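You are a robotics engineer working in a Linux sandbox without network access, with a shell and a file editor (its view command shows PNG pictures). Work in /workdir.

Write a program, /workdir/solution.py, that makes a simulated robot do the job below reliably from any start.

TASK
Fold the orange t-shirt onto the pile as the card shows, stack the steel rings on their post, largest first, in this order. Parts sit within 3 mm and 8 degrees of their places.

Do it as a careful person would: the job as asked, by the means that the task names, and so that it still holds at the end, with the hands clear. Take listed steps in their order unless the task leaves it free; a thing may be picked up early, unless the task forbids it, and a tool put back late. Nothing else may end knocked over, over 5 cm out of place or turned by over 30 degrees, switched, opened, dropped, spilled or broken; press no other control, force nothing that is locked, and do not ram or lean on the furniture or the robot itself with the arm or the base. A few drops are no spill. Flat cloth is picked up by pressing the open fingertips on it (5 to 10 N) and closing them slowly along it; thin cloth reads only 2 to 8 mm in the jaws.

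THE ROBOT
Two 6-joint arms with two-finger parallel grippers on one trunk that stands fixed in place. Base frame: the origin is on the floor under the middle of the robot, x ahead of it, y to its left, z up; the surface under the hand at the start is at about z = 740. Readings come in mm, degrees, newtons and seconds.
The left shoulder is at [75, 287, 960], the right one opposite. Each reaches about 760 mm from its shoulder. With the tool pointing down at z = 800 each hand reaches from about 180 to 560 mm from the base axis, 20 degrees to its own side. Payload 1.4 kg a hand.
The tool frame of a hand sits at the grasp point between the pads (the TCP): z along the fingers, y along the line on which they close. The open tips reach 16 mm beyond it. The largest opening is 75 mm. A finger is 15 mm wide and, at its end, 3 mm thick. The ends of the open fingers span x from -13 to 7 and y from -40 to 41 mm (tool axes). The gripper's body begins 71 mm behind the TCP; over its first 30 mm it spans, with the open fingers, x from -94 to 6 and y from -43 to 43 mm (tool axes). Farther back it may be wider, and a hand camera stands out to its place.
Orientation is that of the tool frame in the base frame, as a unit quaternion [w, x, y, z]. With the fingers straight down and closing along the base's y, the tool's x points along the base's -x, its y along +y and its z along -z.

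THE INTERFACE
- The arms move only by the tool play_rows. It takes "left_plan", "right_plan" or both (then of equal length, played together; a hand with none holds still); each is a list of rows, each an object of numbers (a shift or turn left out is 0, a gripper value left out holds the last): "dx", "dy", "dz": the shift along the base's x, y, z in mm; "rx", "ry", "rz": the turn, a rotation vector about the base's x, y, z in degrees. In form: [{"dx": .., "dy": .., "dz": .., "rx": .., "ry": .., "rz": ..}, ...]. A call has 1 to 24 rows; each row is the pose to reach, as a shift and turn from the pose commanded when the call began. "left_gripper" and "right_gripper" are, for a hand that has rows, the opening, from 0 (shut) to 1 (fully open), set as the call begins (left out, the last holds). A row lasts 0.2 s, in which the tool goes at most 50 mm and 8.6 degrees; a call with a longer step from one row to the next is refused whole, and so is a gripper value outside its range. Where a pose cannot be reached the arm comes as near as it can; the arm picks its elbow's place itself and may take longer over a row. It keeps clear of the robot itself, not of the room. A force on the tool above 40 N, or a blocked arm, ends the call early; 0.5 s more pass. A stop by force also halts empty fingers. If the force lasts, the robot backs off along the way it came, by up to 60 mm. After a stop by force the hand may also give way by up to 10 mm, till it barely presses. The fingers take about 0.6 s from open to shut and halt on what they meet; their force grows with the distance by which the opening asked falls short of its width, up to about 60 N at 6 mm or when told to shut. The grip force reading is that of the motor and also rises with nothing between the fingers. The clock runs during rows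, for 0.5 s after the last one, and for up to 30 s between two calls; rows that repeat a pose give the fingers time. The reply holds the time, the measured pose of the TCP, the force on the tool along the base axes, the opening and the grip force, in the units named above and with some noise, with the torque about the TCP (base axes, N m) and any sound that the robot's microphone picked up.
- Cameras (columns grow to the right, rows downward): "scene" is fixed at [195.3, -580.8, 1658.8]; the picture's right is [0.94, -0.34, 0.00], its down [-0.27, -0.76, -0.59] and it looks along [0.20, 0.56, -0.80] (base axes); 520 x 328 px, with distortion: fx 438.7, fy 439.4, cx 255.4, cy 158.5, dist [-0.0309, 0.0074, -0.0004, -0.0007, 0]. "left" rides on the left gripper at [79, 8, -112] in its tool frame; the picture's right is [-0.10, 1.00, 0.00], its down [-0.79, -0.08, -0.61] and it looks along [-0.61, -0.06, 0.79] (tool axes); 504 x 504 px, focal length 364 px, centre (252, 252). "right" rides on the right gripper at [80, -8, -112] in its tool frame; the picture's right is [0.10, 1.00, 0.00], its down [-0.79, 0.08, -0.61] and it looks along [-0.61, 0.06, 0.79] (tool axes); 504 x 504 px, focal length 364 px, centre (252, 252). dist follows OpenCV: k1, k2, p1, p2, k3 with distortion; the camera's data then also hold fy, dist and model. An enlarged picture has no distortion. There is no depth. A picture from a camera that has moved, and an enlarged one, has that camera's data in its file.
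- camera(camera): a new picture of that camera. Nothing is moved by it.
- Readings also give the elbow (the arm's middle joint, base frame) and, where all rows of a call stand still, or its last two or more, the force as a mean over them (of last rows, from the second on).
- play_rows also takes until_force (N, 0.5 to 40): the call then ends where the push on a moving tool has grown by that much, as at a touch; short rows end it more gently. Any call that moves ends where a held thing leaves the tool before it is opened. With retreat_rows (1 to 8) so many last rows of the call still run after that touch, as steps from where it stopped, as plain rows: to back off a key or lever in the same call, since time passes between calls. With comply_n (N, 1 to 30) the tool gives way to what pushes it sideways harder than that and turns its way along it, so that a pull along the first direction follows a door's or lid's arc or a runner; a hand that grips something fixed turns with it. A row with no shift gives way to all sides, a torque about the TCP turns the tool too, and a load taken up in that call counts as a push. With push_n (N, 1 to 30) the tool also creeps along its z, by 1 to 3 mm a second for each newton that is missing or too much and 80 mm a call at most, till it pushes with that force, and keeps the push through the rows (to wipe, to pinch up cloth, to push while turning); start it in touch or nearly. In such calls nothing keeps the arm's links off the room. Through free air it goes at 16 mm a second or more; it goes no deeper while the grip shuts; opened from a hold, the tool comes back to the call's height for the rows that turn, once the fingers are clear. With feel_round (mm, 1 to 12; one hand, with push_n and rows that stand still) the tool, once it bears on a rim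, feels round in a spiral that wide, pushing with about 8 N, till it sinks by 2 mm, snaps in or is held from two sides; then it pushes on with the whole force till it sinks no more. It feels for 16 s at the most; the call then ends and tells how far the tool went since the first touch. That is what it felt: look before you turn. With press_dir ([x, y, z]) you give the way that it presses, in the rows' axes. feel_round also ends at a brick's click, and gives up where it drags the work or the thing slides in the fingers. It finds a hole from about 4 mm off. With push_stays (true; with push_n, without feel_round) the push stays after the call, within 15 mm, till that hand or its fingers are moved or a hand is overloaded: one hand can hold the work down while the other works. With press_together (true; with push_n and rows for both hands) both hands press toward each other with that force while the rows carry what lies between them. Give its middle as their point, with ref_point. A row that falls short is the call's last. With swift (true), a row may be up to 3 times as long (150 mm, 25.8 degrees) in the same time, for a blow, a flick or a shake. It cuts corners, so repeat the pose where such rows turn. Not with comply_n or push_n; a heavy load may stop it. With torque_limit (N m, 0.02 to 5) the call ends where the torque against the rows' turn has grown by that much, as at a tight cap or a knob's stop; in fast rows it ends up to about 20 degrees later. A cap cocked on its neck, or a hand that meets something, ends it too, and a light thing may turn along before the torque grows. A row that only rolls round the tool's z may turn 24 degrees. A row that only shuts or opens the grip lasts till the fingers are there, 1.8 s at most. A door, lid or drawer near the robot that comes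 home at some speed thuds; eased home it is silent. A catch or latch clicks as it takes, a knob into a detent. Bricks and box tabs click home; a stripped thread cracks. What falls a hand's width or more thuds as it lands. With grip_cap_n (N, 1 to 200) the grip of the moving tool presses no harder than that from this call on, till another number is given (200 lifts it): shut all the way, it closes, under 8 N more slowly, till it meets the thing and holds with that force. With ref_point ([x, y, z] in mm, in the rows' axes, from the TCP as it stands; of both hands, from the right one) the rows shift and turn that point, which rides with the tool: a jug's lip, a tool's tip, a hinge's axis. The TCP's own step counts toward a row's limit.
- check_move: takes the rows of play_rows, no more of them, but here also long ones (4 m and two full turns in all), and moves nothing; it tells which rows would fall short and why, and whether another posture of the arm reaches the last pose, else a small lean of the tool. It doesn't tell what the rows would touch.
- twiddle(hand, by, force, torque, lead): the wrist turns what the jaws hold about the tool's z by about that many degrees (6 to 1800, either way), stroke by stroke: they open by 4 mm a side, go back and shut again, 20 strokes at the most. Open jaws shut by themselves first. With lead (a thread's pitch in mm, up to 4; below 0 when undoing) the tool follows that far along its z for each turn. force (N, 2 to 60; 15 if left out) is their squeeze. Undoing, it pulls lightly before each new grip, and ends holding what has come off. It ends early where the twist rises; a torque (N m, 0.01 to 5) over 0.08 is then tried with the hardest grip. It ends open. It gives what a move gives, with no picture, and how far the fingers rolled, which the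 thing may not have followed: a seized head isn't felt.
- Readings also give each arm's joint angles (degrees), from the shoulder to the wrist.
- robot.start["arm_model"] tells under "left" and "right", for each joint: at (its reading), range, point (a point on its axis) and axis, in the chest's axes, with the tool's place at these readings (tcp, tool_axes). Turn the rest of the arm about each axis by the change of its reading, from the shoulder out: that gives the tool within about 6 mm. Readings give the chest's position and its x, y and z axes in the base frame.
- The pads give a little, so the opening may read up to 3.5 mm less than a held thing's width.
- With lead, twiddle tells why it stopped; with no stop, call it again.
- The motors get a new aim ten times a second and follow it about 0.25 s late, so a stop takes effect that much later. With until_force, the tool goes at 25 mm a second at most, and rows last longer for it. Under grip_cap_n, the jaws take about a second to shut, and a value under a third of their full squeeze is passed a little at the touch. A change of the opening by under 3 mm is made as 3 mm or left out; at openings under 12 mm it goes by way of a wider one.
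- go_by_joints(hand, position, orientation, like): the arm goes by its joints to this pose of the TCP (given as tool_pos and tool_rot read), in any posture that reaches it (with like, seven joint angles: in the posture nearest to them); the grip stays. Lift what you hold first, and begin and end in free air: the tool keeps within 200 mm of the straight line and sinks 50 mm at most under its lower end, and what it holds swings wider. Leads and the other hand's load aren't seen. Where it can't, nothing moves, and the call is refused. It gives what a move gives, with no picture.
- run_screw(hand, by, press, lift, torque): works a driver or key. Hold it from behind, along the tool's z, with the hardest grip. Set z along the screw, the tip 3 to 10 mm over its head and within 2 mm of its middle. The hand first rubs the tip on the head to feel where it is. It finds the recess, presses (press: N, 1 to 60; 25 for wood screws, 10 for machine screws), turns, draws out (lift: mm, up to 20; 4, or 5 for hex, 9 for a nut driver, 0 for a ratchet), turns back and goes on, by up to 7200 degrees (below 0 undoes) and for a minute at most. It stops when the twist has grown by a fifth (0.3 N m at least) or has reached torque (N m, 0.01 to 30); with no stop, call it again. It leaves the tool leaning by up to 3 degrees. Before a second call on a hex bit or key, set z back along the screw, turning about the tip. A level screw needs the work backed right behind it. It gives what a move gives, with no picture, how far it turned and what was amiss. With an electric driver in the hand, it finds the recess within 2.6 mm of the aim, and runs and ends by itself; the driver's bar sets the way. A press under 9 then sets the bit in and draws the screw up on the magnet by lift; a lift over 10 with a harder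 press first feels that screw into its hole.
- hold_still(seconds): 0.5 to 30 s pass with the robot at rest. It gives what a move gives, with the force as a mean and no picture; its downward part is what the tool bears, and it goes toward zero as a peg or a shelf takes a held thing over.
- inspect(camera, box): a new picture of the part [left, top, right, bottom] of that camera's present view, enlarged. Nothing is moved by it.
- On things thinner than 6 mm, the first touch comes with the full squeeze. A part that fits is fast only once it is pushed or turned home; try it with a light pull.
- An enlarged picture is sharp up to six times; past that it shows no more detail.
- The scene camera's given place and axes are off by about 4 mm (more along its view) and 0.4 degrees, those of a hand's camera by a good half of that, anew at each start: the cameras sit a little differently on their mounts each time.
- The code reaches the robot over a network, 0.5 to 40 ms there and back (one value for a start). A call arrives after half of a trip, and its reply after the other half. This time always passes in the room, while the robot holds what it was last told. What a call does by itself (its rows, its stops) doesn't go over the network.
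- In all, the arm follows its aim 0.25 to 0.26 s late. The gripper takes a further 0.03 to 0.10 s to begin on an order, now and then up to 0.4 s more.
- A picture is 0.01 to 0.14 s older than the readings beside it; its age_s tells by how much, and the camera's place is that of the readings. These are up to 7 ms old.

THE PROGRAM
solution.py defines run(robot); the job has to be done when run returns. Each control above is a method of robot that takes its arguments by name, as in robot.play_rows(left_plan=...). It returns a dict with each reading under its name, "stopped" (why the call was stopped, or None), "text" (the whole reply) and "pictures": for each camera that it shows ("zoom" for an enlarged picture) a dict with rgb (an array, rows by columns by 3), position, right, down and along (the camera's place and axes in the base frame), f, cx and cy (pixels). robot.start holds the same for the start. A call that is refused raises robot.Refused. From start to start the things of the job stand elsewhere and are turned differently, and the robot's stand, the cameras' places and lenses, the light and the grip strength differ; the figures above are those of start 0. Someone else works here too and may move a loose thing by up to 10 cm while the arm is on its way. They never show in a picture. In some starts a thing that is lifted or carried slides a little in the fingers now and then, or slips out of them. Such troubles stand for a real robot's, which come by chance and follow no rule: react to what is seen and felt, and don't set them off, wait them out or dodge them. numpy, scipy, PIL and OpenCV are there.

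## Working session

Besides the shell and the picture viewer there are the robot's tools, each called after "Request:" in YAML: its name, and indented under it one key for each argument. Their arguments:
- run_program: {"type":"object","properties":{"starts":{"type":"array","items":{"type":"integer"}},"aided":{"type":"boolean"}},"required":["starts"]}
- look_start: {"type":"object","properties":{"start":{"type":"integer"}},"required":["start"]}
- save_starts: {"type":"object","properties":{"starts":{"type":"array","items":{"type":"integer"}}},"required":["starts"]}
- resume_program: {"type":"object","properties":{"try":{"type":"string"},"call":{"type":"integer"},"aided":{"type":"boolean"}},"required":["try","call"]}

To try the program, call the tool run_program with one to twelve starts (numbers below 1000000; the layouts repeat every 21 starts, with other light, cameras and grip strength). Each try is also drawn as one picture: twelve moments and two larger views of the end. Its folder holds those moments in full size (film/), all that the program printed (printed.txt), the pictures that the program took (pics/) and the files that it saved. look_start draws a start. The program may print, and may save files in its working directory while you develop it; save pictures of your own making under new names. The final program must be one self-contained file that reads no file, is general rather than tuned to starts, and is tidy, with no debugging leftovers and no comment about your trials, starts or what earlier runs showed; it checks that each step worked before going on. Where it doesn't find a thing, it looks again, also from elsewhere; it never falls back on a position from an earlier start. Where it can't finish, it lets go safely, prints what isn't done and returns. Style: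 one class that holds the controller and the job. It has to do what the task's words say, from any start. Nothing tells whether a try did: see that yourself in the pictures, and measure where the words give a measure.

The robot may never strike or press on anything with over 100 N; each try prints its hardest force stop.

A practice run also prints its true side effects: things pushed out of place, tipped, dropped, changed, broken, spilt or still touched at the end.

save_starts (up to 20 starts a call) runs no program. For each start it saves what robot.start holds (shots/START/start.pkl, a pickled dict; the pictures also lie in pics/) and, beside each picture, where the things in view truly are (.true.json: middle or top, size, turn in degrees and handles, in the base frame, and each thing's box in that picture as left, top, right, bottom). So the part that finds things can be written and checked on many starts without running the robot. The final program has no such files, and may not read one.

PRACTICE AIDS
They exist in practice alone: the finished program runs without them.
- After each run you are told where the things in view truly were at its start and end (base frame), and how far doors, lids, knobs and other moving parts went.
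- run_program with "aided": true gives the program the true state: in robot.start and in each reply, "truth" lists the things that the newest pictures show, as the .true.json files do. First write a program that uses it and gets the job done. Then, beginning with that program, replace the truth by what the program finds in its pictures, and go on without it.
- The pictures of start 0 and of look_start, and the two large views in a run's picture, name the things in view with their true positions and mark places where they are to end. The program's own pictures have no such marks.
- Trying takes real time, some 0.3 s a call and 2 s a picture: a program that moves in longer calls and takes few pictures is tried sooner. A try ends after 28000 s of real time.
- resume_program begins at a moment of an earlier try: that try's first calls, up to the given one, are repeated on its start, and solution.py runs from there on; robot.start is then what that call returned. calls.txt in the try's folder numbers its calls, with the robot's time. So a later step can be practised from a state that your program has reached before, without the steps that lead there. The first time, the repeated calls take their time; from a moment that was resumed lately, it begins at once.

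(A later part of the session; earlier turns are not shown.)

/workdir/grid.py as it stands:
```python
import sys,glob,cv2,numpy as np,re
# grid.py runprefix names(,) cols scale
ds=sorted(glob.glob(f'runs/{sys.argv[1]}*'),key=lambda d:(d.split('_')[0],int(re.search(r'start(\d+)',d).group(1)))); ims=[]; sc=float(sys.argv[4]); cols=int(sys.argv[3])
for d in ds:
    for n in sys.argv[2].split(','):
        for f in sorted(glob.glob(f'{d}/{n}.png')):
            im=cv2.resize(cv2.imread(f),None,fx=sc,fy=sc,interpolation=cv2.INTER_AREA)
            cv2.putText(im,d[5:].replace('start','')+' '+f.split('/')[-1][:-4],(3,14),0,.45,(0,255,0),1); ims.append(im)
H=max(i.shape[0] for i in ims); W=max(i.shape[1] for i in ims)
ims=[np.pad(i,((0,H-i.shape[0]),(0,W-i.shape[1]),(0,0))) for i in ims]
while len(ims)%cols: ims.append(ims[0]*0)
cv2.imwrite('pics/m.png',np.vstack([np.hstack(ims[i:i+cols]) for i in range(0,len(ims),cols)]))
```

Request:
run_program:
  starts: [0,22,44,66,89,112,135,158]
  aided: true

```text
start 0: the program ran to its end; ended at 164 s after 104 calls; force stops 0; side effects: none; picture: runs/012_start0/film.png
truly, at the start (base frame, mm): orange t-shirt middle [415.0, 296.0, 742.0], its own corners (two of the hem, then the upper outer ends) [[185.0, 127.0, 742.0], [182.0, 460.0, 742.0], [527.0, 550.0, 743.0], [533.0, 45.0, 743.0]], the middle of its top edge [618.0, 298.0, 742.0], 100% lying open; large ballast ring middle [538.0, -168.0, 746.0], turned -92.0 degrees; medium ballast ring middle [569.0, -41.0, 746.0], turned -77.0 degrees; small ballast ring middle [487.0, -257.0, 746.0], turned 135.0 degrees; tiny ballast ring middle [605.0, -239.0, 746.0], turned 64.0 degrees; brown carton left bottom flap middle [250.0, -560.0, 748.0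], turned to 0.0 degrees (shut 90.0, open 0.0); probe box middle [230.0, -360.0, 755.0], turned -87.0 degrees; brown carton left wall middle [335.0, -560.0, 748.0], turned to 2.0 degrees (shut 90.0, open 0.0); gauge block box middle [320.0, -360.0, 754.0], turned -94.0 degrees; brown carton front bottom flap middle [246.0, -595.0, 742.0], turned to 0.0 degrees (shut 90.0, open 0.0); brown carton middle [335.0, -595.0, 742.0], turned -90.0 degrees; load cell box middle [410.0, -360.0, 760.0], turned -85.0 degrees; brown carton left top flap middle [420.0, -560.0, 748.0], turned to 0.0 degrees (shut 90.0, open 0.0); brown carton front top flap middle [424.0, -595.0, 742.0], turned to 0.0 degrees (shut 90.0, open 0.0); brown carton back bottom flap middle [246.0, -745.0, 751.0], turned to 0.0 degrees (shut 90.0, open 0.0); folded orange t-shirt middle [288.0, -175.0, 771.0], turned -87.0 degrees
truly, at the end (base frame, mm): orange t-shirt middle [415.0, 296.0, 742.0], its own corners (two of the hem, then the upper outer ends) [[185.0, 127.0, 742.0], [182.0, 460.0, 742.0], [527.0, 550.0, 743.0], [533.0, 45.0, 743.0]], the middle of its top edge [618.0, 298.0, 742.0], 100% lying open; large ballast ring middle [500.0, -72.0, 776.0], turned -64.0 degrees; medium ballast ring middle [480.0, -82.0, 807.0], turned -147.0 degrees; small ballast ring middle [483.0, -80.0, 820.0], turned 157.0 degrees; tiny ballast ring middle [469.0, -80.0, 830.0], turned 16.0 degrees; folded orange t-shirt middle [288.0, -175.0, 771.0], turned -87.0 degrees; folded orange t-shirt middle [299.0, -170.0, 750.0], turned -90.0 degrees; folding card middle [734.0, -62.0, 834.0], turned -90.0 degrees; load cell box middle [410.0, -360.0, 760.0], turned -85.0 degrees; address label middle [560.0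, -380.0, 815.0], turned -90.0 degrees; label feeder middle [586.0, -380.0, 777.0], turned -90.0 degrees; gauge block box middle [320.0, -360.0, 754.0], turned -94.0 degrees; probe box middle [230.0, -360.0, 755.0], turned -87.0 degrees
truly, parts that move: brown carton left bottom flap turns from 90 (shut) to 0 (open) degrees: 0 at the start, 0 to 0 on the way, 0 at the end; brown carton left wall turns from 90 (shut) to 0 (open) degrees: 2 at the start, 2 to 2 on the way, 2 at the end; brown carton front bottom flap turns from 90 (shut) to 0 (open) degrees: 0 at the start, 0 to 0 on the way, 0 at the end; brown carton left top flap turns from 90 (shut) to 0 (open) degrees: 0 at the start, 0 to 0 on the way, 0 at the end; brown carton front top flap turns from 90 (shut) to 0 (open) degrees: 0 at the start, 0 to 0 on the way, 0 at the end; brown carton back bottom flap turns from 90 (shut) to 0 (open) degrees: 0 at the start, 0 to 0 on the way, 0 at the end; brown carton back wall turns from 90 (shut) to 0 (open) degrees: 178 at the start, 178 to 178 on the way, 178 at the end

start 22: the program ran to its end; ended at 170 s after 105 calls; force stops 0; side effects: none; picture: runs/012_start22/film.png
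truly, at the start (base frame, mm): orange t-shirt middle [411.0, 298.0, 742.0], its own corners (two of the hem, then the upper outer ends) [[196.0, 110.0, 742.0], [165.0, 442.0, 742.0], [502.0, 560.0, 743.0], [549.0, 57.0, 743.0]], the middle of its top edge [613.0, 317.0, 742.0], 100% lying open; large ballast ring middle [480.0, -180.0, 746.0], turned -90.0 degrees; medium ballast ring middle [606.0, -108.0, 746.0], turned -51.0 degrees; small ballast ring middle [597.0, -242.0, 746.0], turned 15.0 degrees; tiny ballast ring middle [479.0, 4.0, 746.0], turned 140.0 degrees; probe box middle [230.0, -360.0, 755.0], turned -87.0 degrees; brown carton left bottom flap middle [250.0, -560.0, 748.0], turned to 0.0 degrees (shut 90.0, open 0.0); gauge block box middle [320.0, -360.0, 754.0], turned -94.0 degrees; brown carton left wall middle [335.0, -560.0, 748.0], turned to 2.0 degrees (shut 90.0, open 0.0); brown carton front bottom flap middle [246.0, -595.0, 742.0], turned to 0.0 degrees (shut 90.0, open 0.0); brown carton middle [335.0, -595.0, 742.0], turned -90.0 degrees; load cell box middle [410.0, -360.0, 760.0], turned -85.0 degrees; brown carton left top flap middle [420.0, -560.0, 748.0], turned to 0.0 degrees (shut 90.0, open 0.0); brown carton front top flap middle [424.0, -595.0, 742.0], turned to 0.0 degrees (shut 90.0, open 0.0); folded orange t-shirt middle [292.0, -92.0, 771.0], turned -91.0 degrees; address label middle [560.0, -380.0, 815.0], turned -90.0 degrees
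truly, at the end (base frame, mm): orange t-shirt middle [411.0, 298.0, 742.0], its own corners (two of the hem, then the upper outer ends) [[196.0, 110.0, 742.0], [165.0, 442.0, 742.0], [502.0, 560.0, 743.0], [549.0, 58.0, 743.0]], the middle of its top edge [613.0, 317.0, 742.0], 100% lying open; large ballast ring middle [537.0, -60.0, 750.0], turned -54.0 degrees; medium ballast ring middle [523.0, -117.0, 751.0], turned -47.0 degrees; small ballast ring middle [484.0, 62.0, 748.0], turned -92.0 degrees; tiny ballast ring middle [508.0, -81.0, 763.0], turned 110.0 degrees; folded orange t-shirt middle [292.0, -92.0, 771.0], turned -91.0 degrees; folded orange t-shirt middle [302.0, -90.0, 750.0], turned -94.0 degrees; folding card middle [738.0, -130.0, 834.0], turned -89.0 degrees; load cell box middle [410.0, -360.0, 760.0], turned -85.0 degrees; label feeder middle [586.0, -380.0, 777.0], turned -90.0 degrees; gauge block box middle [320.0, -360.0, 754.0], turned -94.0 degrees; probe box middle [230.0, -360.0, 755.0], turned -87.0 degrees
truly, parts that move: brown carton left bottom flap turns from 90 (shut) to 0 (open) degrees: 0 at the start, 0 to 0 on the way, 0 at the end; brown carton left wall turns from 90 (shut) to 0 (open) degrees: 2 at the start, 2 to 2 on the way, 2 at the end; brown carton front bottom flap turns from 90 (shut) to 0 (open) degrees: 0 at the start, 0 to 0 on the way, 0 at the end; brown carton left top flap turns from 90 (shut) to 0 (open) degrees: 0 at the start, 0 to 0 on the way, 0 at the end; brown carton front top flap turns from 90 (shut) to 0 (open) degrees: 0 at the start, 0 to 0 on the way, 0 at the end; brown carton back bottom flap turns from 90 (shut) to 0 (open) degrees: 0 at the start, 0 to 0 on the way, 0 at the end

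start 44: the program ran to its end; ended at 176 s after 105 calls; force stops 0; side effects: none; picture: runs/012_start44/film.png
truly, at the start (base frame, mm): orange t-shirt middle [416.0, 297.0, 742.0], its own corners (two of the hem, then the upper outer ends) [[206.0, 103.0, 742.0], [166.0, 434.0, 742.0], [499.0, 561.0, 743.0], [561.0, 60.0, 743.0]], the middle of its top edge [617.0, 322.0, 742.0], 100% lying open; large ballast ring middle [490.0, -164.0, 746.0], turned -93.0 degrees; medium ballast ring middle [565.0, -47.0, 746.0], turned 99.0 degrees; small ballast ring middle [403.0, 33.0, 746.0], turned -107.0 degrees; tiny ballast ring middle [533.0, -235.0, 746.0], turned 107.0 degrees; brown carton left bottom flap middle [250.0, -560.0, 748.0], turned to 0.0 degrees (shut 90.0, open 0.0); probe box middle [230.0, -360.0, 755.0], turned -87.0 degrees; gauge block box middle [320.0, -360.0, 754.0], turned -94.0 degrees; brown carton left wall middle [335.0, -560.0, 748.0], turned to 2.0 degrees (shut 90.0, open 0.0); brown carton front bottom flap middle [246.0, -595.0, 742.0], turned to 0.0 degrees (shut 90.0, open 0.0); brown carton middle [335.0, -595.0, 742.0], turned -90.0 degrees; load cell box middle [410.0, -360.0, 760.0], turned -85.0 degrees; brown carton left top flap middle [420.0, -560.0, 748.0], turned to 0.0 degrees (shut 90.0, open 0.0); brown carton front top flap middle [424.0, -595.0, 742.0], turned to 0.0 degrees (shut 90.0, open 0.0); address label middle [560.0, -380.0, 815.0], turned -90.0 degrees; brown carton back bottom flap middle [246.0, -745.0, 751.0], turned to 0.0 degrees (shut 90.0, open 0.0)
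truly, at the end (base frame, mm): orange t-shirt middle [416.0, 297.0, 742.0], its own corners (two of the hem, then the upper outer ends) [[206.0, 103.0, 742.0], [166.0, 434.0, 742.0], [499.0, 561.0, 743.0], [561.0, 60.0, 743.0]], the middle of its top edge [617.0, 322.0, 742.0], 100% lying open; large ballast ring middle [453.0, -232.0, 746.0], turned -87.0 degrees; medium ballast ring middle [480.0, -82.0, 754.0], turned 30.0 degrees; small ballast ring middle [503.0, -24.0, 746.0], turned 83.0 degrees; tiny ballast ring middle [505.0, -28.0, 758.0], turned -171.0 degrees; folded orange t-shirt middle [288.0, -162.0, 771.0], turned -86.0 degrees; folded orange t-shirt middle [300.0, -155.0, 750.0], turned -88.0 degrees; folding card middle [736.0, -97.0, 834.0], turned -95.0 degrees; address label middle [560.0, -380.0, 815.0], turned -90.0 degrees; load cell box middle [410.0, -360.0, 760.0], turned -85.0 degrees; label feeder middle [586.0, -380.0, 777.0], turned -90.0 degrees; gauge block box middle [320.0, -360.0, 754.0], turned -94.0 degrees; probe box middle [230.0, -360.0, 755.0], turned -87.0 degrees
truly, parts that move: brown carton left bottom flap turns from 90 (shut) to 0 (open) degrees: 0 at the start, 0 to 0 on the way, 0 at the end; brown carton left wall turns from 90 (shut) to 0 (open) degrees: 2 at the start, 2 to 2 on the way, 2 at the end; brown carton front bottom flap turns from 90 (shut) to 0 (open) degrees: 0 at the start, 0 to 0 on the way, 0 at the end; brown carton left top flap turns from 90 (shut) to 0 (open) degrees: 0 at the start, 0 to 0 on the way, 0 at the end; brown carton front top flap turns from 90 (shut) to 0 (open) degrees: 0 at the start, 0 to 0 on the way, 0 at the end; brown carton back bottom flap turns from 90 (shut) to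 0 (open) degrees: 0 at the start, 0 to 0 on the way, 0 at the end

start 66: the program ran to its end; ended at 162 s after 105 calls; force stops 0; side effects: none; picture: runs/012_start66/film.png
truly, at the start (base frame, mm): orange t-shirt middle [422.0, 296.0, 742.0], its own corners (two of the hem, then the upper outer ends) [[202.0, 114.0, 742.0], [180.0, 446.0, 742.0], [519.0, 555.0, 743.0], [553.0, 51.0, 743.0]], the middle of its top edge [624.0, 309.0, 742.0], 100% lying open; large ballast ring middle [537.0, -164.0, 746.0], turned -82.0 degrees; medium ballast ring middle [558.0, -43.0, 746.0], turned 98.0 degrees; small ballast ring middle [642.0, -273.0, 746.0], turned 107.0 degrees; tiny ballast ring middle [483.0, -242.0, 746.0], turned 168.0 degrees; brown carton left bottom flap middle [250.0, -560.0, 748.0], turned to 0.0 degrees (shut 90.0, open 0.0); probe box middle [230.0, -360.0, 755.0], turned -87.0 degrees; brown carton left wall middle [335.0, -560.0, 748.0], turned to 2.0 degrees (shut 90.0, open 0.0); brown carton front bottom flap middle [246.0, -595.0, 742.0], turned to 0.0 degrees (shut 90.0, open 0.0); gauge block box middle [320.0, -360.0, 754.0], turned -94.0 degrees; brown carton middle [335.0, -595.0, 742.0], turned -90.0 degrees; brown carton left top flap middle [420.0, -560.0, 748.0], turned to 0.0 degrees (shut 90.0, open 0.0); load cell box middle [410.0, -360.0, 760.0], turned -85.0 degrees; folded orange t-shirt middle [300.0, -141.0, 771.0], turned -90.0 degrees; folded orange t-shirt middle [310.0, -138.0, 750.0], turned -93.0 degrees; brown carton front top flap middle [424.0, -595.0, 742.0], turned to 0.0 degrees (shut 90.0, open 0.0)
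truly, at the end (base frame, mm): orange t-shirt middle [422.0, 296.0, 742.0], its own corners (two of the hem, then the upper outer ends) [[202.0, 114.0, 742.0], [180.0, 446.0, 742.0], [519.0, 555.0, 743.0], [553.0, 51.0, 743.0]], the middle of its top edge [624.0, 309.0, 742.0], 100% lying open; large ballast ring middle [505.0, -24.0, 750.0], turned 5.0 degrees; medium ballast ring middle [518.0, -28.0, 763.0], turned -92.0 degrees; small ballast ring middle [713.0, -289.0, 746.0], turned 105.0 degrees; tiny ballast ring middle [480.0, -81.0, 754.0], turned -172.0 degrees; folded orange t-shirt middle [300.0, -141.0, 771.0], turned -90.0 degrees; folded orange t-shirt middle [310.0, -138.0, 750.0], turned -93.0 degrees; folding card middle [741.0, -4.0, 834.0], turned -91.0 degrees; load cell box middle [410.0, -360.0, 760.0], turned -85.0 degrees; address label middle [560.0, -380.0, 815.0], turned -90.0 degrees; label feeder middle [586.0, -380.0, 777.0], turned -90.0 degrees; gauge block box middle [320.0, -360.0, 754.0], turned -94.0 degrees; probe box middle [230.0, -360.0, 755.0], turned -87.0 degrees
truly, parts that move: brown carton left bottom flap turns from 90 (shut) to 0 (open) degrees: 0 at the start, 0 to 0 on the way, 0 at the end; brown carton left wall turns from 90 (shut) to 0 (open) degrees: 2 at the start, 2 to 2 on the way, 2 at the end; brown carton front bottom flap turns from 90 (shut) to 0 (open) degrees: 0 at the start, 0 to 0 on the way, 0 at the end; brown carton left top flap turns from 90 (shut) to 0 (open) degrees: 0 at the start, 0 to 0 on the way, 0 at the end; brown carton front top flap turns from 90 (shut) to 0 (open) degrees: 0 at the start, 0 to 0 on the way, 0 at the end; brown carton back bottom flap turns from 90 (shut) to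 0 (open) degrees: 0 at the start, 0 to 0 on the way, 0 at the end; brown carton back wall turns from 90 (shut) to 0 (open) degrees: 178 at the start, 178 to 178 on the way, 178 at the end

start 89: the program ran to its end; ended at 180 s after 106 calls; force stops 0; side effects: none; picture: runs/012_start89/film.png
truly, at the start (base frame, mm): orange t-shirt middle [458.0, 316.0, 742.0], its own corners (two of the hem, then the upper outer ends) [[232.0, 142.0, 742.0], [221.0, 475.0, 742.0], [564.0, 572.0, 743.0], [581.0, 68.0, 743.0]], the middle of its top edge [661.0, 323.0, 742.0], 100% lying open; large ballast ring middle [480.0, -180.0, 746.0], turned -90.0 degrees; medium ballast ring middle [602.0, -74.0, 746.0], turned 22.0 degrees; small ballast ring middle [553.0, -212.0, 746.0], turned 129.0 degrees; tiny ballast ring middle [671.0, -268.0, 746.0], turned 53.0 degrees; brown carton left bottom flap middle [250.0, -560.0, 748.0], turned to 0.0 degrees (shut 90.0, open 0.0); probe box middle [230.0, -360.0, 755.0], turned -87.0 degrees; brown carton left wall middle [335.0, -560.0, 748.0], turned to 2.0 degrees (shut 90.0, open 0.0); brown carton front bottom flap middle [246.0, -595.0, 742.0], turned to 0.0 degrees (shut 90.0, open 0.0); gauge block box middle [320.0, -360.0, 754.0], turned -94.0 degrees; brown carton middle [335.0, -595.0, 742.0], turned -90.0 degrees; folded orange t-shirt middle [285.0, -98.0, 771.0], turned -88.0 degrees; folded orange t-shirt middle [295.0, -94.0, 750.0], turned -91.0 degrees; brown carton left top flap middle [420.0, -560.0, 748.0], turned to 0.0 degrees (shut 90.0, open 0.0); load cell box middle [410.0, -360.0, 760.0], turned -85.0 degrees; brown carton front top flap middle [424.0, -595.0, 742.0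], turned to 0.0 degrees (shut 90.0, open 0.0)
truly, at the end (base frame, mm): orange t-shirt middle [458.0, 316.0, 742.0], its own corners (two of the hem, then the upper outer ends) [[232.0, 142.0, 742.0], [221.0, 475.0, 742.0], [564.0, 572.0, 743.0], [581.0, 68.0, 743.0]], the middle of its top edge [661.0, 323.0, 742.0], 100% lying open; large ballast ring middle [516.0, -153.0, 746.0], turned 134.0 degrees; medium ballast ring middle [565.0, -93.0, 746.0], turned -171.0 degrees; small ballast ring middle [533.0, -59.0, 746.0], turned 115.0 degrees; tiny ballast ring middle [498.0, -91.0, 754.0], turned 8.0 degrees; folded orange t-shirt middle [285.0, -98.0, 771.0], turned -88.0 degrees; folded orange t-shirt middle [295.0, -94.0, 750.0], turned -91.0 degrees; folding card middle [733.0, -68.0, 834.0], turned -88.0 degrees; address label middle [560.0, -380.0, 815.0], turned -90.0 degrees; label feeder middle [586.0, -380.0, 777.0], turned -90.0 degrees; probe box middle [230.0, -360.0, 755.0], turned -87.0 degrees
truly, parts that move: brown carton left bottom flap turns from 90 (shut) to 0 (open) degrees: 0 at the start, 0 to 0 on the way, 0 at the end; brown carton left wall turns from 90 (shut) to 0 (open) degrees: 2 at the start, 2 to 2 on the way, 2 at the end; brown carton front bottom flap turns from 90 (shut) to 0 (open) degrees: 0 at the start, 0 to 0 on the way, 0 at the end; brown carton left top flap turns from 90 (shut) to 0 (open) degrees: 0 at the start, 0 to 0 on the way, 0 at the end; brown carton front top flap turns from 90 (shut) to 0 (open) degrees: 0 at the start, 0 to 0 on the way, 0 at the end; brown carton back bottom flap turns from 90 (shut) to 0 (open) degrees: 0 at the start, 0 to 0 on the way, 0 at the end; brown carton back wall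 turns from 90 (shut) to 0 (open) degrees: 178 at the start, 178 to 178 on the way, 178 at the end

start 112: the program ran to its end; ended at 124 s after 104 calls; force stops 0; side effects: none; picture: runs/012_start112/film.png
truly, at the start (base frame, mm): orange t-shirt middle [421.0, 271.0, 742.0], its own corners (two of the hem, then the upper outer ends) [[202.0, 88.0, 742.0], [178.0, 420.0, 742.0], [518.0, 530.0, 743.0], [553.0, 27.0, 743.0]], the middle of its top edge [623.0, 285.0, 742.0], 100% lying open; large ballast ring middle [614.0, -129.0, 746.0], turned -100.0 degrees; medium ballast ring middle [569.0, -46.0, 746.0], turned 90.0 degrees; small ballast ring middle [477.0, 11.0, 746.0], turned 97.0 degrees; tiny ballast ring middle [400.0, -273.0, 746.0], turned -11.0 degrees; folded orange t-shirt middle [287.0, -106.0, 771.0], turned -88.0 degrees; folded orange t-shirt middle [298.0, -101.0, 750.0], turned -90.0 degrees; gauge block box middle [320.0, -360.0, 754.0], turned -94.0 degrees; probe box middle [230.0, -360.0, 755.0], turned -87.0 degrees; load cell box middle [410.0, -360.0, 760.0], turned -85.0 degrees; label feeder middle [586.0, -380.0, 777.0], turned -90.0 degrees
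truly, at the end (base frame, mm): orange t-shirt middle [421.0, 271.0, 742.0], its own corners (two of the hem, then the upper outer ends) [[202.0, 88.0, 742.0], [178.0, 420.0, 742.0], [518.0, 530.0, 743.0], [553.0, 27.0, 743.0]], the middle of its top edge [623.0, 285.0, 742.0], 100% lying open; large ballast ring middle [500.0, -87.0, 776.0], turned -135.0 degrees; medium ballast ring middle [543.0, -110.0, 746.0], turned 20.0 degrees; small ballast ring middle [758.0, 431.0, 760.0], turned -115.0 degrees; tiny ballast ring middle [604.0, -35.0, 746.0], turned 114.0 degrees; folded orange t-shirt middle [287.0, -106.0, 771.0], turned -88.0 degrees; folded orange t-shirt middle [298.0, -101.0, 750.0], turned -90.0 degrees; folding card middle [739.0, -105.0, 834.0], turned -90.0 degrees; address label middle [560.0, -380.0, 815.0], turned -90.0 degrees; load cell box middle [410.0, -360.0, 760.0], turned -85.0 degrees; label feeder middle [586.0, -380.0, 777.0], turned -90.0 degrees; gauge block box middle [320.0, -360.0, 754.0], turned -94.0 degrees
truly, parts that move: brown carton front top flap turns from 90 (shut) to 0 (open) degrees: 0 at the start, 0 to 0 on the way, 0 at the end

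start 135: the program ran to its end; ended at 164 s after 101 calls; force stops 0; side effects: none; picture: runs/012_start135/film.png
truly, at the start (base frame, mm): orange t-shirt middle [412.0, 244.0, 742.0], its own corners (two of the hem, then the upper outer ends) [[181.0, 77.0, 742.0], [181.0, 410.0, 742.0], [527.0, 496.0, 743.0], [527.0, -8.0, 743.0]], the middle of its top edge [615.0, 244.0, 742.0], 100% lying open; large ballast ring middle [488.0, -303.0, 746.0], turned 11.0 degrees; medium ballast ring middle [598.0, -114.0, 746.0], turned 55.0 degrees; small ballast ring middle [600.0, -321.0, 746.0], turned -139.0 degrees; tiny ballast ring middle [522.0, -193.0, 746.0], turned 9.0 degrees; probe box middle [230.0, -410.0, 755.0], turned -87.0 degrees; gauge block box middle [320.0, -410.0, 754.0], turned -94.0 degrees; brown carton left bottom flap middle [250.0, -610.0, 748.0], turned to 0.0 degrees (shut 90.0, open 0.0); brown carton left wall middle [335.0, -610.0, 748.0], turned to 2.0 degrees (shut 90.0, open 0.0); brown carton front bottom flap middle [246.0, -645.0, 742.0], turned to 0.0 degrees (shut 90.0, open 0.0); load cell box middle [410.0, -410.0, 760.0], turned -85.0 degrees; brown carton middle [335.0, -645.0, 742.0], turned -90.0 degrees; folded orange t-shirt middle [289.0, -177.0, 771.0], turned -85.0 degrees; folded orange t-shirt middle [301.0, -170.0, 750.0], turned -88.0 degrees; brown carton left top flap middle [420.0, -610.0, 748.0], turned to 0.0 degrees (shut 90.0, open 0.0); brown carton front top flap middle [424.0, -645.0, 742.0], turned to 0.0 degrees (shut 90.0, open 0.0)
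truly, at the end (base frame, mm): orange t-shirt middle [412.0, 244.0, 742.0], its own corners (two of the hem, then the upper outer ends) [[181.0, 77.0, 742.0], [181.0, 410.0, 742.0], [527.0, 496.0, 743.0], [527.0, -8.0, 743.0]], the middle of its top edge [615.0, 244.0, 742.0], 100% lying open; large ballast ring middle [541.0, -99.0, 753.0], turned -168.0 degrees; medium ballast ring middle [586.0, -102.0, 746.0], turned -147.0 degrees; small ballast ring middle [537.0, -318.0, 746.0], turned -137.0 degrees; tiny ballast ring middle [566.0, -11.0, 746.0], turned -148.0 degrees; folded orange t-shirt middle [289.0, -177.0, 771.0], turned -85.0 degrees; folded orange t-shirt middle [301.0, -170.0, 750.0], turned -88.0 degrees; folding card middle [740.0, -171.0, 834.0], turned -94.0 degrees; label feeder middle [586.0, -430.0, 777.0], turned -90.0 degrees; gauge block box middle [320.0, -410.0, 754.0], turned -94.0 degrees; probe box middle [230.0, -410.0, 755.0], turned -87.0 degrees
truly, parts that move: brown carton left bottom flap turns from 90 (shut) to 0 (open) degrees: 0 at the start, 0 to 0 on the way, 0 at the end; brown carton left wall turns from 90 (shut) to 0 (open) degrees: 2 at the start, 2 to 2 on the way, 2 at the end; brown carton front bottom flap turns from 90 (shut) to 0 (open) degrees: 0 at the start, 0 to 0 on the way, 0 at the end; brown carton left top flap turns from 90 (shut) to 0 (open) degrees: 0 at the start, 0 to 0 on the way, 0 at the end; brown carton front top flap turns from 90 (shut) to 0 (open) degrees: 0 at the start, 0 to 0 on the way, 0 at the end; brown carton back bottom flap turns from 90 (shut) to 0 (open) degrees: 0 at the start, 0 to 0 on the way, 0 at the end

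start 158: the program ran to its end; ended at 168 s after 103 calls; force stops 0; side effects: none; picture: runs/012_start158/film.png
truly, at the start (base frame, mm): orange t-shirt middle [424.0, 227.0, 742.0], its own corners (two of the hem, then the upper outer ends) [[204.0, 46.0, 742.0], [182.0, 378.0, 742.0], [522.0, 487.0, 743.0], [555.0, -17.0, 743.0]], the middle of its top edge [626.0, 241.0, 742.0], 100% lying open; large ballast ring middle [491.0, -247.0, 746.0], turned -111.0 degrees; medium ballast ring middle [591.0, -194.0, 746.0], turned -174.0 degrees; small ballast ring middle [594.0, -306.0, 746.0], turned -123.0 degrees; tiny ballast ring middle [520.0, -316.0, 746.0], turned -101.0 degrees; probe box middle [230.0, -460.0, 755.0], turned -87.0 degrees; gauge block box middle [320.0, -460.0, 754.0], turned -94.0 degrees; brown carton left bottom flap middle [250.0, -660.0, 748.0], turned to 0.0 degrees (shut 90.0, open 0.0); load cell box middle [410.0, -460.0, 760.0], turned -85.0 degrees; folded orange t-shirt middle [293.0, -240.0, 771.0], turned -88.0 degrees; brown carton left wall middle [335.0, -660.0, 748.0], turned to 2.0 degrees (shut 90.0, open 0.0); brown carton front bottom flap middle [246.0, -695.0, 742.0], turned to 0.0 degrees (shut 90.0, open 0.0); folded orange t-shirt middle [303.0, -235.0, 750.0], turned -91.0 degrees; brown carton middle [335.0, -695.0, 742.0], turned -90.0 degrees; brown carton left top flap middle [420.0, -660.0, 748.0], turned to 0.0 degrees (shut 90.0, open 0.0); brown carton front top flap middle [424.0, -695.0, 742.0], turned to 0.0 degrees (shut 90.0, open 0.0)
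truly, at the end (base frame, mm): orange t-shirt middle [424.0, 227.0, 742.0], its own corners (two of the hem, then the upper outer ends) [[204.0, 46.0, 742.0], [182.0, 378.0, 742.0], [522.0, 487.0, 743.0], [555.0, -17.0, 743.0]], the middle of its top edge [626.0, 241.0, 742.0], 100% lying open; large ballast ring middle [530.0, -194.0, 751.0], turned -93.0 degrees; medium ballast ring middle [563.0, -108.0, 746.0], turned 159.0 degrees; small ballast ring middle [600.0, -317.0, 746.0], turned -116.0 degrees; tiny ballast ring middle [480.0, -57.0, 746.0], turned 76.0 degrees; folded orange t-shirt middle [293.0, -240.0, 771.0], turned -88.0 degrees; folded orange t-shirt middle [303.0, -235.0, 750.0], turned -91.0 degrees; folding card middle [748.0, -222.0, 834.0], turned -91.0 degrees; address label middle [560.0, -480.0, 815.0], turned -90.0 degrees; load cell box middle [410.0, -460.0, 760.0], turned -85.0 degrees; label feeder middle [586.0, -480.0, 777.0], turned -90.0 degrees; gauge block box middle [320.0, -460.0, 754.0], turned -94.0 degrees; probe box middle [230.0, -460.0, 755.0], turned -87.0 degrees
truly, parts that move: brown carton left bottom flap turns from 90 (shut) to 0 (open) degrees: 0 at the start, 0 to 0 on the way, 0 at the end; brown carton left wall turns from 90 (shut) to 0 (open) degrees: 2 at the start, 2 to 2 on the way, 2 at the end; brown carton front bottom flap turns from 90 (shut) to 0 (open) degrees: 0 at the start, 0 to 0 on the way, 0 at the end; brown carton left top flap turns from 90 (shut) to 0 (open) degrees: 0 at the start, 0 to 0 on the way, 0 at the end; brown carton front top flap turns from 90 (shut) to 0 (open) degrees: 0 at the start, 0 to 0 on the way, 0 at the end
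```

```bash
cd /workdir; cut -c1-330 runs/012_start0/log.txt | head -48; python3 grid.py 012_start0 s0,s1,p0,p1,p2,pz,large0,large1,large2,large3,large4,end 4 0.9
```

```text
plate [501.2 -74.7  67.1  64.3  84. ]
plate [479.1 -80.1  63.1  63.8  84.1]
[6] sync t=7.0 rt=10 tip=[445.2 -78.1 974.7] err=[-0.7  1.8 -0.2] [-0.   0.1  0.3] z=[0.18, 0.01, -0.98] F=[-3.6, -1.2, -1.5] o=0.0
[7] down t=8.0 rt=11 tip=[443.8 -81.5 942.1] err=[-2.1 -1.6 -2.8] [-0.4  0.7 -0.1] z=[0.17, 0.0, -0.99] F=[2.9, 2.5, 1.1] o=0.0
plate [477.2 -79.5  64.5  63.9  84.5]
plate [480.9 -77.4  65.7  65.1  84.2]
plate [480.9 -78.5  65.5  65.   84.3]
[17] post t=15.4 rt=23 tip=[482.2 -76.8 819.5] err=[1.3 0.6 4.5] [ 0.1 -0.3 -0. ] z=[0.06, 0.03, -1.0] F=[6.1, 3.0, 0.1] o=74.9
[26] at large t=22.7 rt=33 tip=[ 535.4 -167.4  740.1] err=[-2.9  0.5  1.1] [0.4 2.  0.7] z=[0.02, 0.02, -1.0] F=[3.0, -0.6, 7.4] o=74.9
[27] shut t=23.9 rt=35 tip=[ 535.5 -167.5  740.1] err=[-2.9  0.4  1.1] [0.4 2.  0.8] z=[0.02, 0.02, -1.0] F=[-2.8, -0.9, 7.1] o=57.0
{'name': 'large ballast ring', 'centre': [480.0, -75.0, 846.0], 'size': [58.0, 58.0, 12.0], 'yaw': -79.0, 'tilt': 2, 'foot_top_z': [839.0, 853.0]}
{'name': 'large ballast ring', 'centre': [486.0, -77.0, 837.0], 'size': [58.0, 58.0, 12.0], 'yaw': -80.0, 'tilt': 2, 'foot_top_z': [830.0, 844.0]}
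[35] over t=30.5 rt=47 tip=[482.9 -77.  832.5] err=[-0.9 -0.1  3.3] [0.  0.2 0.3] z=[0.05, 0.03, -1.0] F=[-4.3, -1.8, -4.0] o=57.0
STOP 36 stopped in row 2 (right hand): it sank and bears again, or is held from two sides; the commanded pose is now the measured one
NOTE 36 {'the right tool went since the first touch': [8.2, 2.5, -8.2]}
chest axes: [[1.0, 0.0, 0.0], [0.0, 1.0, 0.0], [0.0, 0.0, 1.0]]
stopped in row 2 (right hand): it sank and bears again, or is held from two sides; the commanded pose is now the measured one
[36] felt t=47.6 rt=71 tip=[498.9 -72.1 806. ] err=[ 15.    4.9 -23.2] [ 1.9 -2.9  0.7] z=[0.1, 0.06, -0.99] F=[1.2, 0.4, 1.3] o=55.9
{'name': 'large ballast ring', 'centre': [500.0, -71.0, 811.0], 'size': [58.0, 58.0, 12.0], 'yaw': -71.0, 'tilt': 20, 'foot_top_z': [792.0, 830.0]}
[39] up t=50.4 rt=76 tip=[499.2 -71.7 881.2] err=[0.4 0.4 1.2] [ 0.1 -0.  -0.2] z=[0.14, 0.08, -0.99] F=[1.4, 0.1, -1.0] o=74.9
[40] sync t=51.2 rt=77 tip=[498.9 -72.  884.9] err=[0.  0.1 4.9] [ 0.1 -0.2 -0.1] z=[0.14, 0.08, -0.99] F=[-2.0, -1.6, 0.0] o=74.9
[45] at medium t=55.9 rt=85 tip=[567.5 -42.5 744.6] err=[-3.3 -2.5  5.6] [-0.3  0.7 -0.2] z=[0.3, 0.15, -0.94] F=[1.1, 0.1, 9.1] o=70.7
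[46] shut t=57.6 rt=87 tip=[564.9 -36.6 743.9] err=[-6.   3.4  4.9] [ 1.   1.2 -0.1] z=[0.29, 0.17, -0.94] F=[-5.7, -1.6, 6.1] o=47.1
{'name': 'medium ballast ring', 'centre': [477.0, -84.0, 847.0], 'size': [49.0, 49.0, 12.0], 'yaw': -144.0, 'tilt': 2, 'foot_top_z': [840.0, 855.0]}
{'name': 'medium ballast ring', 'centre': [478.0, -84.0, 830.0], 'size': [49.0, 49.0, 12.0], 'yaw': -144.0, 'tilt': 2, 'foot_top_z': [823.0, 838.0]}
[54] over t=65.9 rt=102 tip=[480.4 -84.8 827.6] err=[-4.1 -3.  -2.8] [-0.6  0.9  0.3] z=[0.24, -0.24, -0.94] F=[-3.6, -2.5, -1.9] o=47.1
NOTE 55 {'the right tool went since the first touch': [0.0, -0.5, -0.2]}
chest axes: [[1.0, 0.0, 0.0002], [0.0, 1.0, 0.0], [-0.0002, 0.0, 1.0]]
[55] felt t=85.1 rt=138 tip=[485.2 -84.5 808.2] err=[  0.7  -2.7 -22.2] [0.4 0.8 0.2] z=[0.24, -0.23, -0.94] F=[-1.2, 3.9, 5.3] o=47.1
{'name': 'medium ballast ring', 'centre': [481.0, -82.0, 811.0], 'size': [49.0, 49.0, 12.0], 'yaw': -144.0, 'tilt': 1, 'foot_top_z': [804.0, 817.0]}
[58] up t=87.7 rt=142 tip=[493.8 -92.9 877.3] err=[ 8.6 -8.3 -3.2] [ 0.2 -1.8 -1.1] z=[0.27, -0.23, -0.94] F=[0.9, 0.7, -0.4] o=71.1
[59] sync t=88.4 rt=143 tip=[490.2 -88.1 885.6] err=[ 5.  -3.6  5.2] [ 0.  -1.5 -0.5] z=[0.26, -0.23, -0.94] F=[-2.2, -2.5, -1.2] o=71.1
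[67] at small t=97.1 rt=154 tip=[ 484.9 -258.4  739.6] err=[-2.1 -1.4  0.6] [-0.   0.4 -0.2] z=[-0.01, -0.0, -1.0] F=[-0.1, -1.3, 5.3] o=61.9
[68] shut t=98.3 rt=156 tip=[ 484.6 -255.3  739.6] err=[-2.4  1.7  0.6] [ 0.5  0.5 -0. ] z=[-0.01, 0.01, -1.0] F=[-2.3, -0.2, 6.2] o=39.1
{'name': 'small ballast ring', 'centre': [478.0, -69.0, 857.0], 'size': [40.0, 40.0, 12.0], 'yaw': 158.0, 'tilt': 3, 'foot_top_z': [849.0, 865.0]}
{'name': 'small ballast ring', 'centre': [486.0, -79.0, 833.0], 'size': [40.0, 40.0, 12.0], 'yaw': 157.0, 'tilt': 2, 'foot_top_z': [826.0, 840.0]}
[76] over t=105.3 rt=172 tip=[481.6 -78.8 828.4] err=[-2.1 -1.7 -0.7] [-0.2  0.4 -0.1] z=[0.02, 0.01, -1.0] F=[-2.6, -0.6, -0.9] o=39.1
NOTE 77 {'the right tool went since the first touch': [-1.2, -1.4, -1.3]}
chest axes: [[1.0, 0.0, 0.0001], [0.0, 1.0, 0.0], [-0.0001, 0.0, 1.0]]
[77] felt t=123.5 rt=211 tip=[481.7 -82.6 815.5] err=[ -2.   -5.6 -13.6] [ 1.7 -2.3  0.7] z=[0.07, 0.05, -1.0] F=[2.4, 2.5, 6.2] o=39.1
{'name': 'small ballast ring', 'centre': [484.0, -79.0, 821.0], 'size': [40.0, 40.0, 12.0], 'yaw': 158.0, 'tilt': 6, 'foot_top_z': [812.0, 830.0]}
[80] up t=126.1 rt=216 tip=[468.8 -91.7 869.1] err=[-12.9  -9.1 -13.7] [-2.  3. -0.] z=[0.02, 0.01, -1.0] F=[-5.4, -2.9, -0.2] o=61.9
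[81] sync t=126.9 rt=217 tip=[483.4 -82.8 890.3] err=[ 1.7 -0.2  7.6] [ 0.1 -0.9 -0. ] z=[0.09, 0.05, -1.0] F=[-2.4, -1.2, 0.6] o=61.9
[89] at tiny t=134.4 rt=229 tip=[ 607.5 -238.6  742.5] err=[0.9 0.3 3.5] [0.  0.3 0.2] z=[0.26, 0.03, -0.97] F=[0.4, -0.2, 8.3] o=52.8
[90] shut t=136.0 rt=231 tip=[ 607.1 -234.5  741.6] err=[0.5 4.3 2.6] [0.7 0.4 0.7] z=[0.25, 0.04, -0.97] F=[-3.3, 0.1, 6.4] o=29.6
{'name': 'tiny ballast ring', 'centre': [480.0, -80.0, 849.0], 'size': [31.0, 31.0, 12.0], 'yaw': 13.0, 'tilt': 2, 'foot_top_z': [842.0, 855.0]}
{'name': 'tiny ballast ring', 'centre': [479.0, -80.0, 834.0], 'size': [31.0, 31.0, 12.0], 'yaw': 13.0, 'tilt': 1, 'foot_top_z': [828.0, 841.0]}
[98] over t=144.0 rt=250 tip=[482.3 -81.3 831.1] err=[-1.9  0.2  1.1] [-0.1  0.4  0.5] z=[0.19, -0.18, -0.97] F=[1.2, 0.6, 4.8] o=29.6
```

View /workdir/pics/m.png

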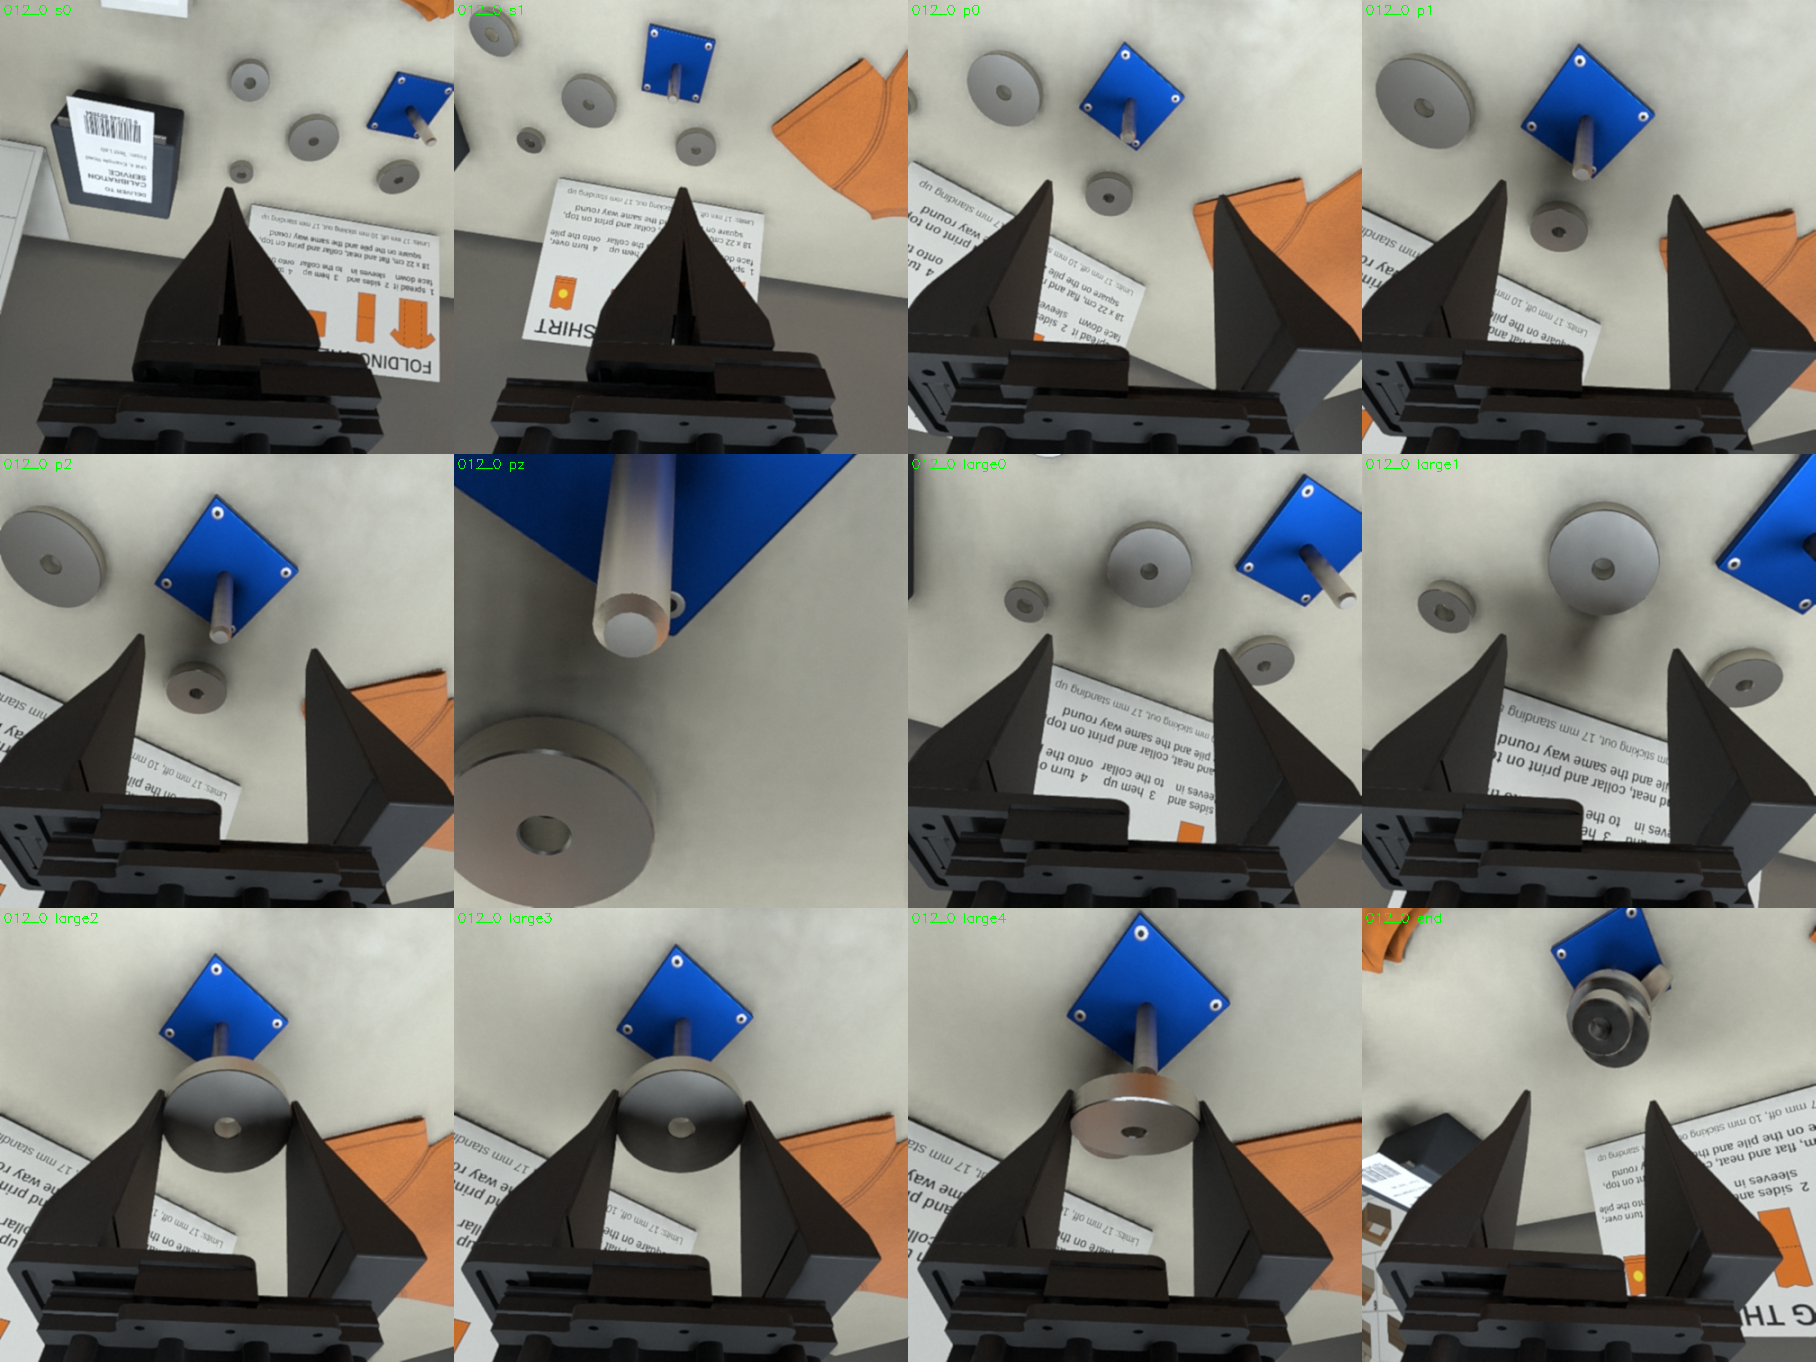

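```bash
cd /workdir; python3 grid.py '012_start[1-9]' s0,s1,medium1,large3,small3,tiny3 12 0.31; cp pics/m.png pics/m1.png; python3 - <<'E'
import cv2,glob,numpy as np
ims=[]
for d in sorted(glob.glob('/workdir/runs/012*')):
    ims.append(np.hstack([cv2.imread(f'{d}/{n}.png')[10:330,135:365] if glob.glob(f'{d}/{n}.png') else np.zeros((320,230,3),np.uint8) for n in ('large3','medium3','small3','tiny3')]))
m=np.vstack([np.hstack(ims[i:i+2]) for i in range(0,8,2)]); a=cv2.imread('/workdir/pics/m1.png')
cv2.imwrite('/workdir/pics/m.png',np.vstack([m,a[:,:m.shape[1]]]))
E
```

```text
(no output)
```

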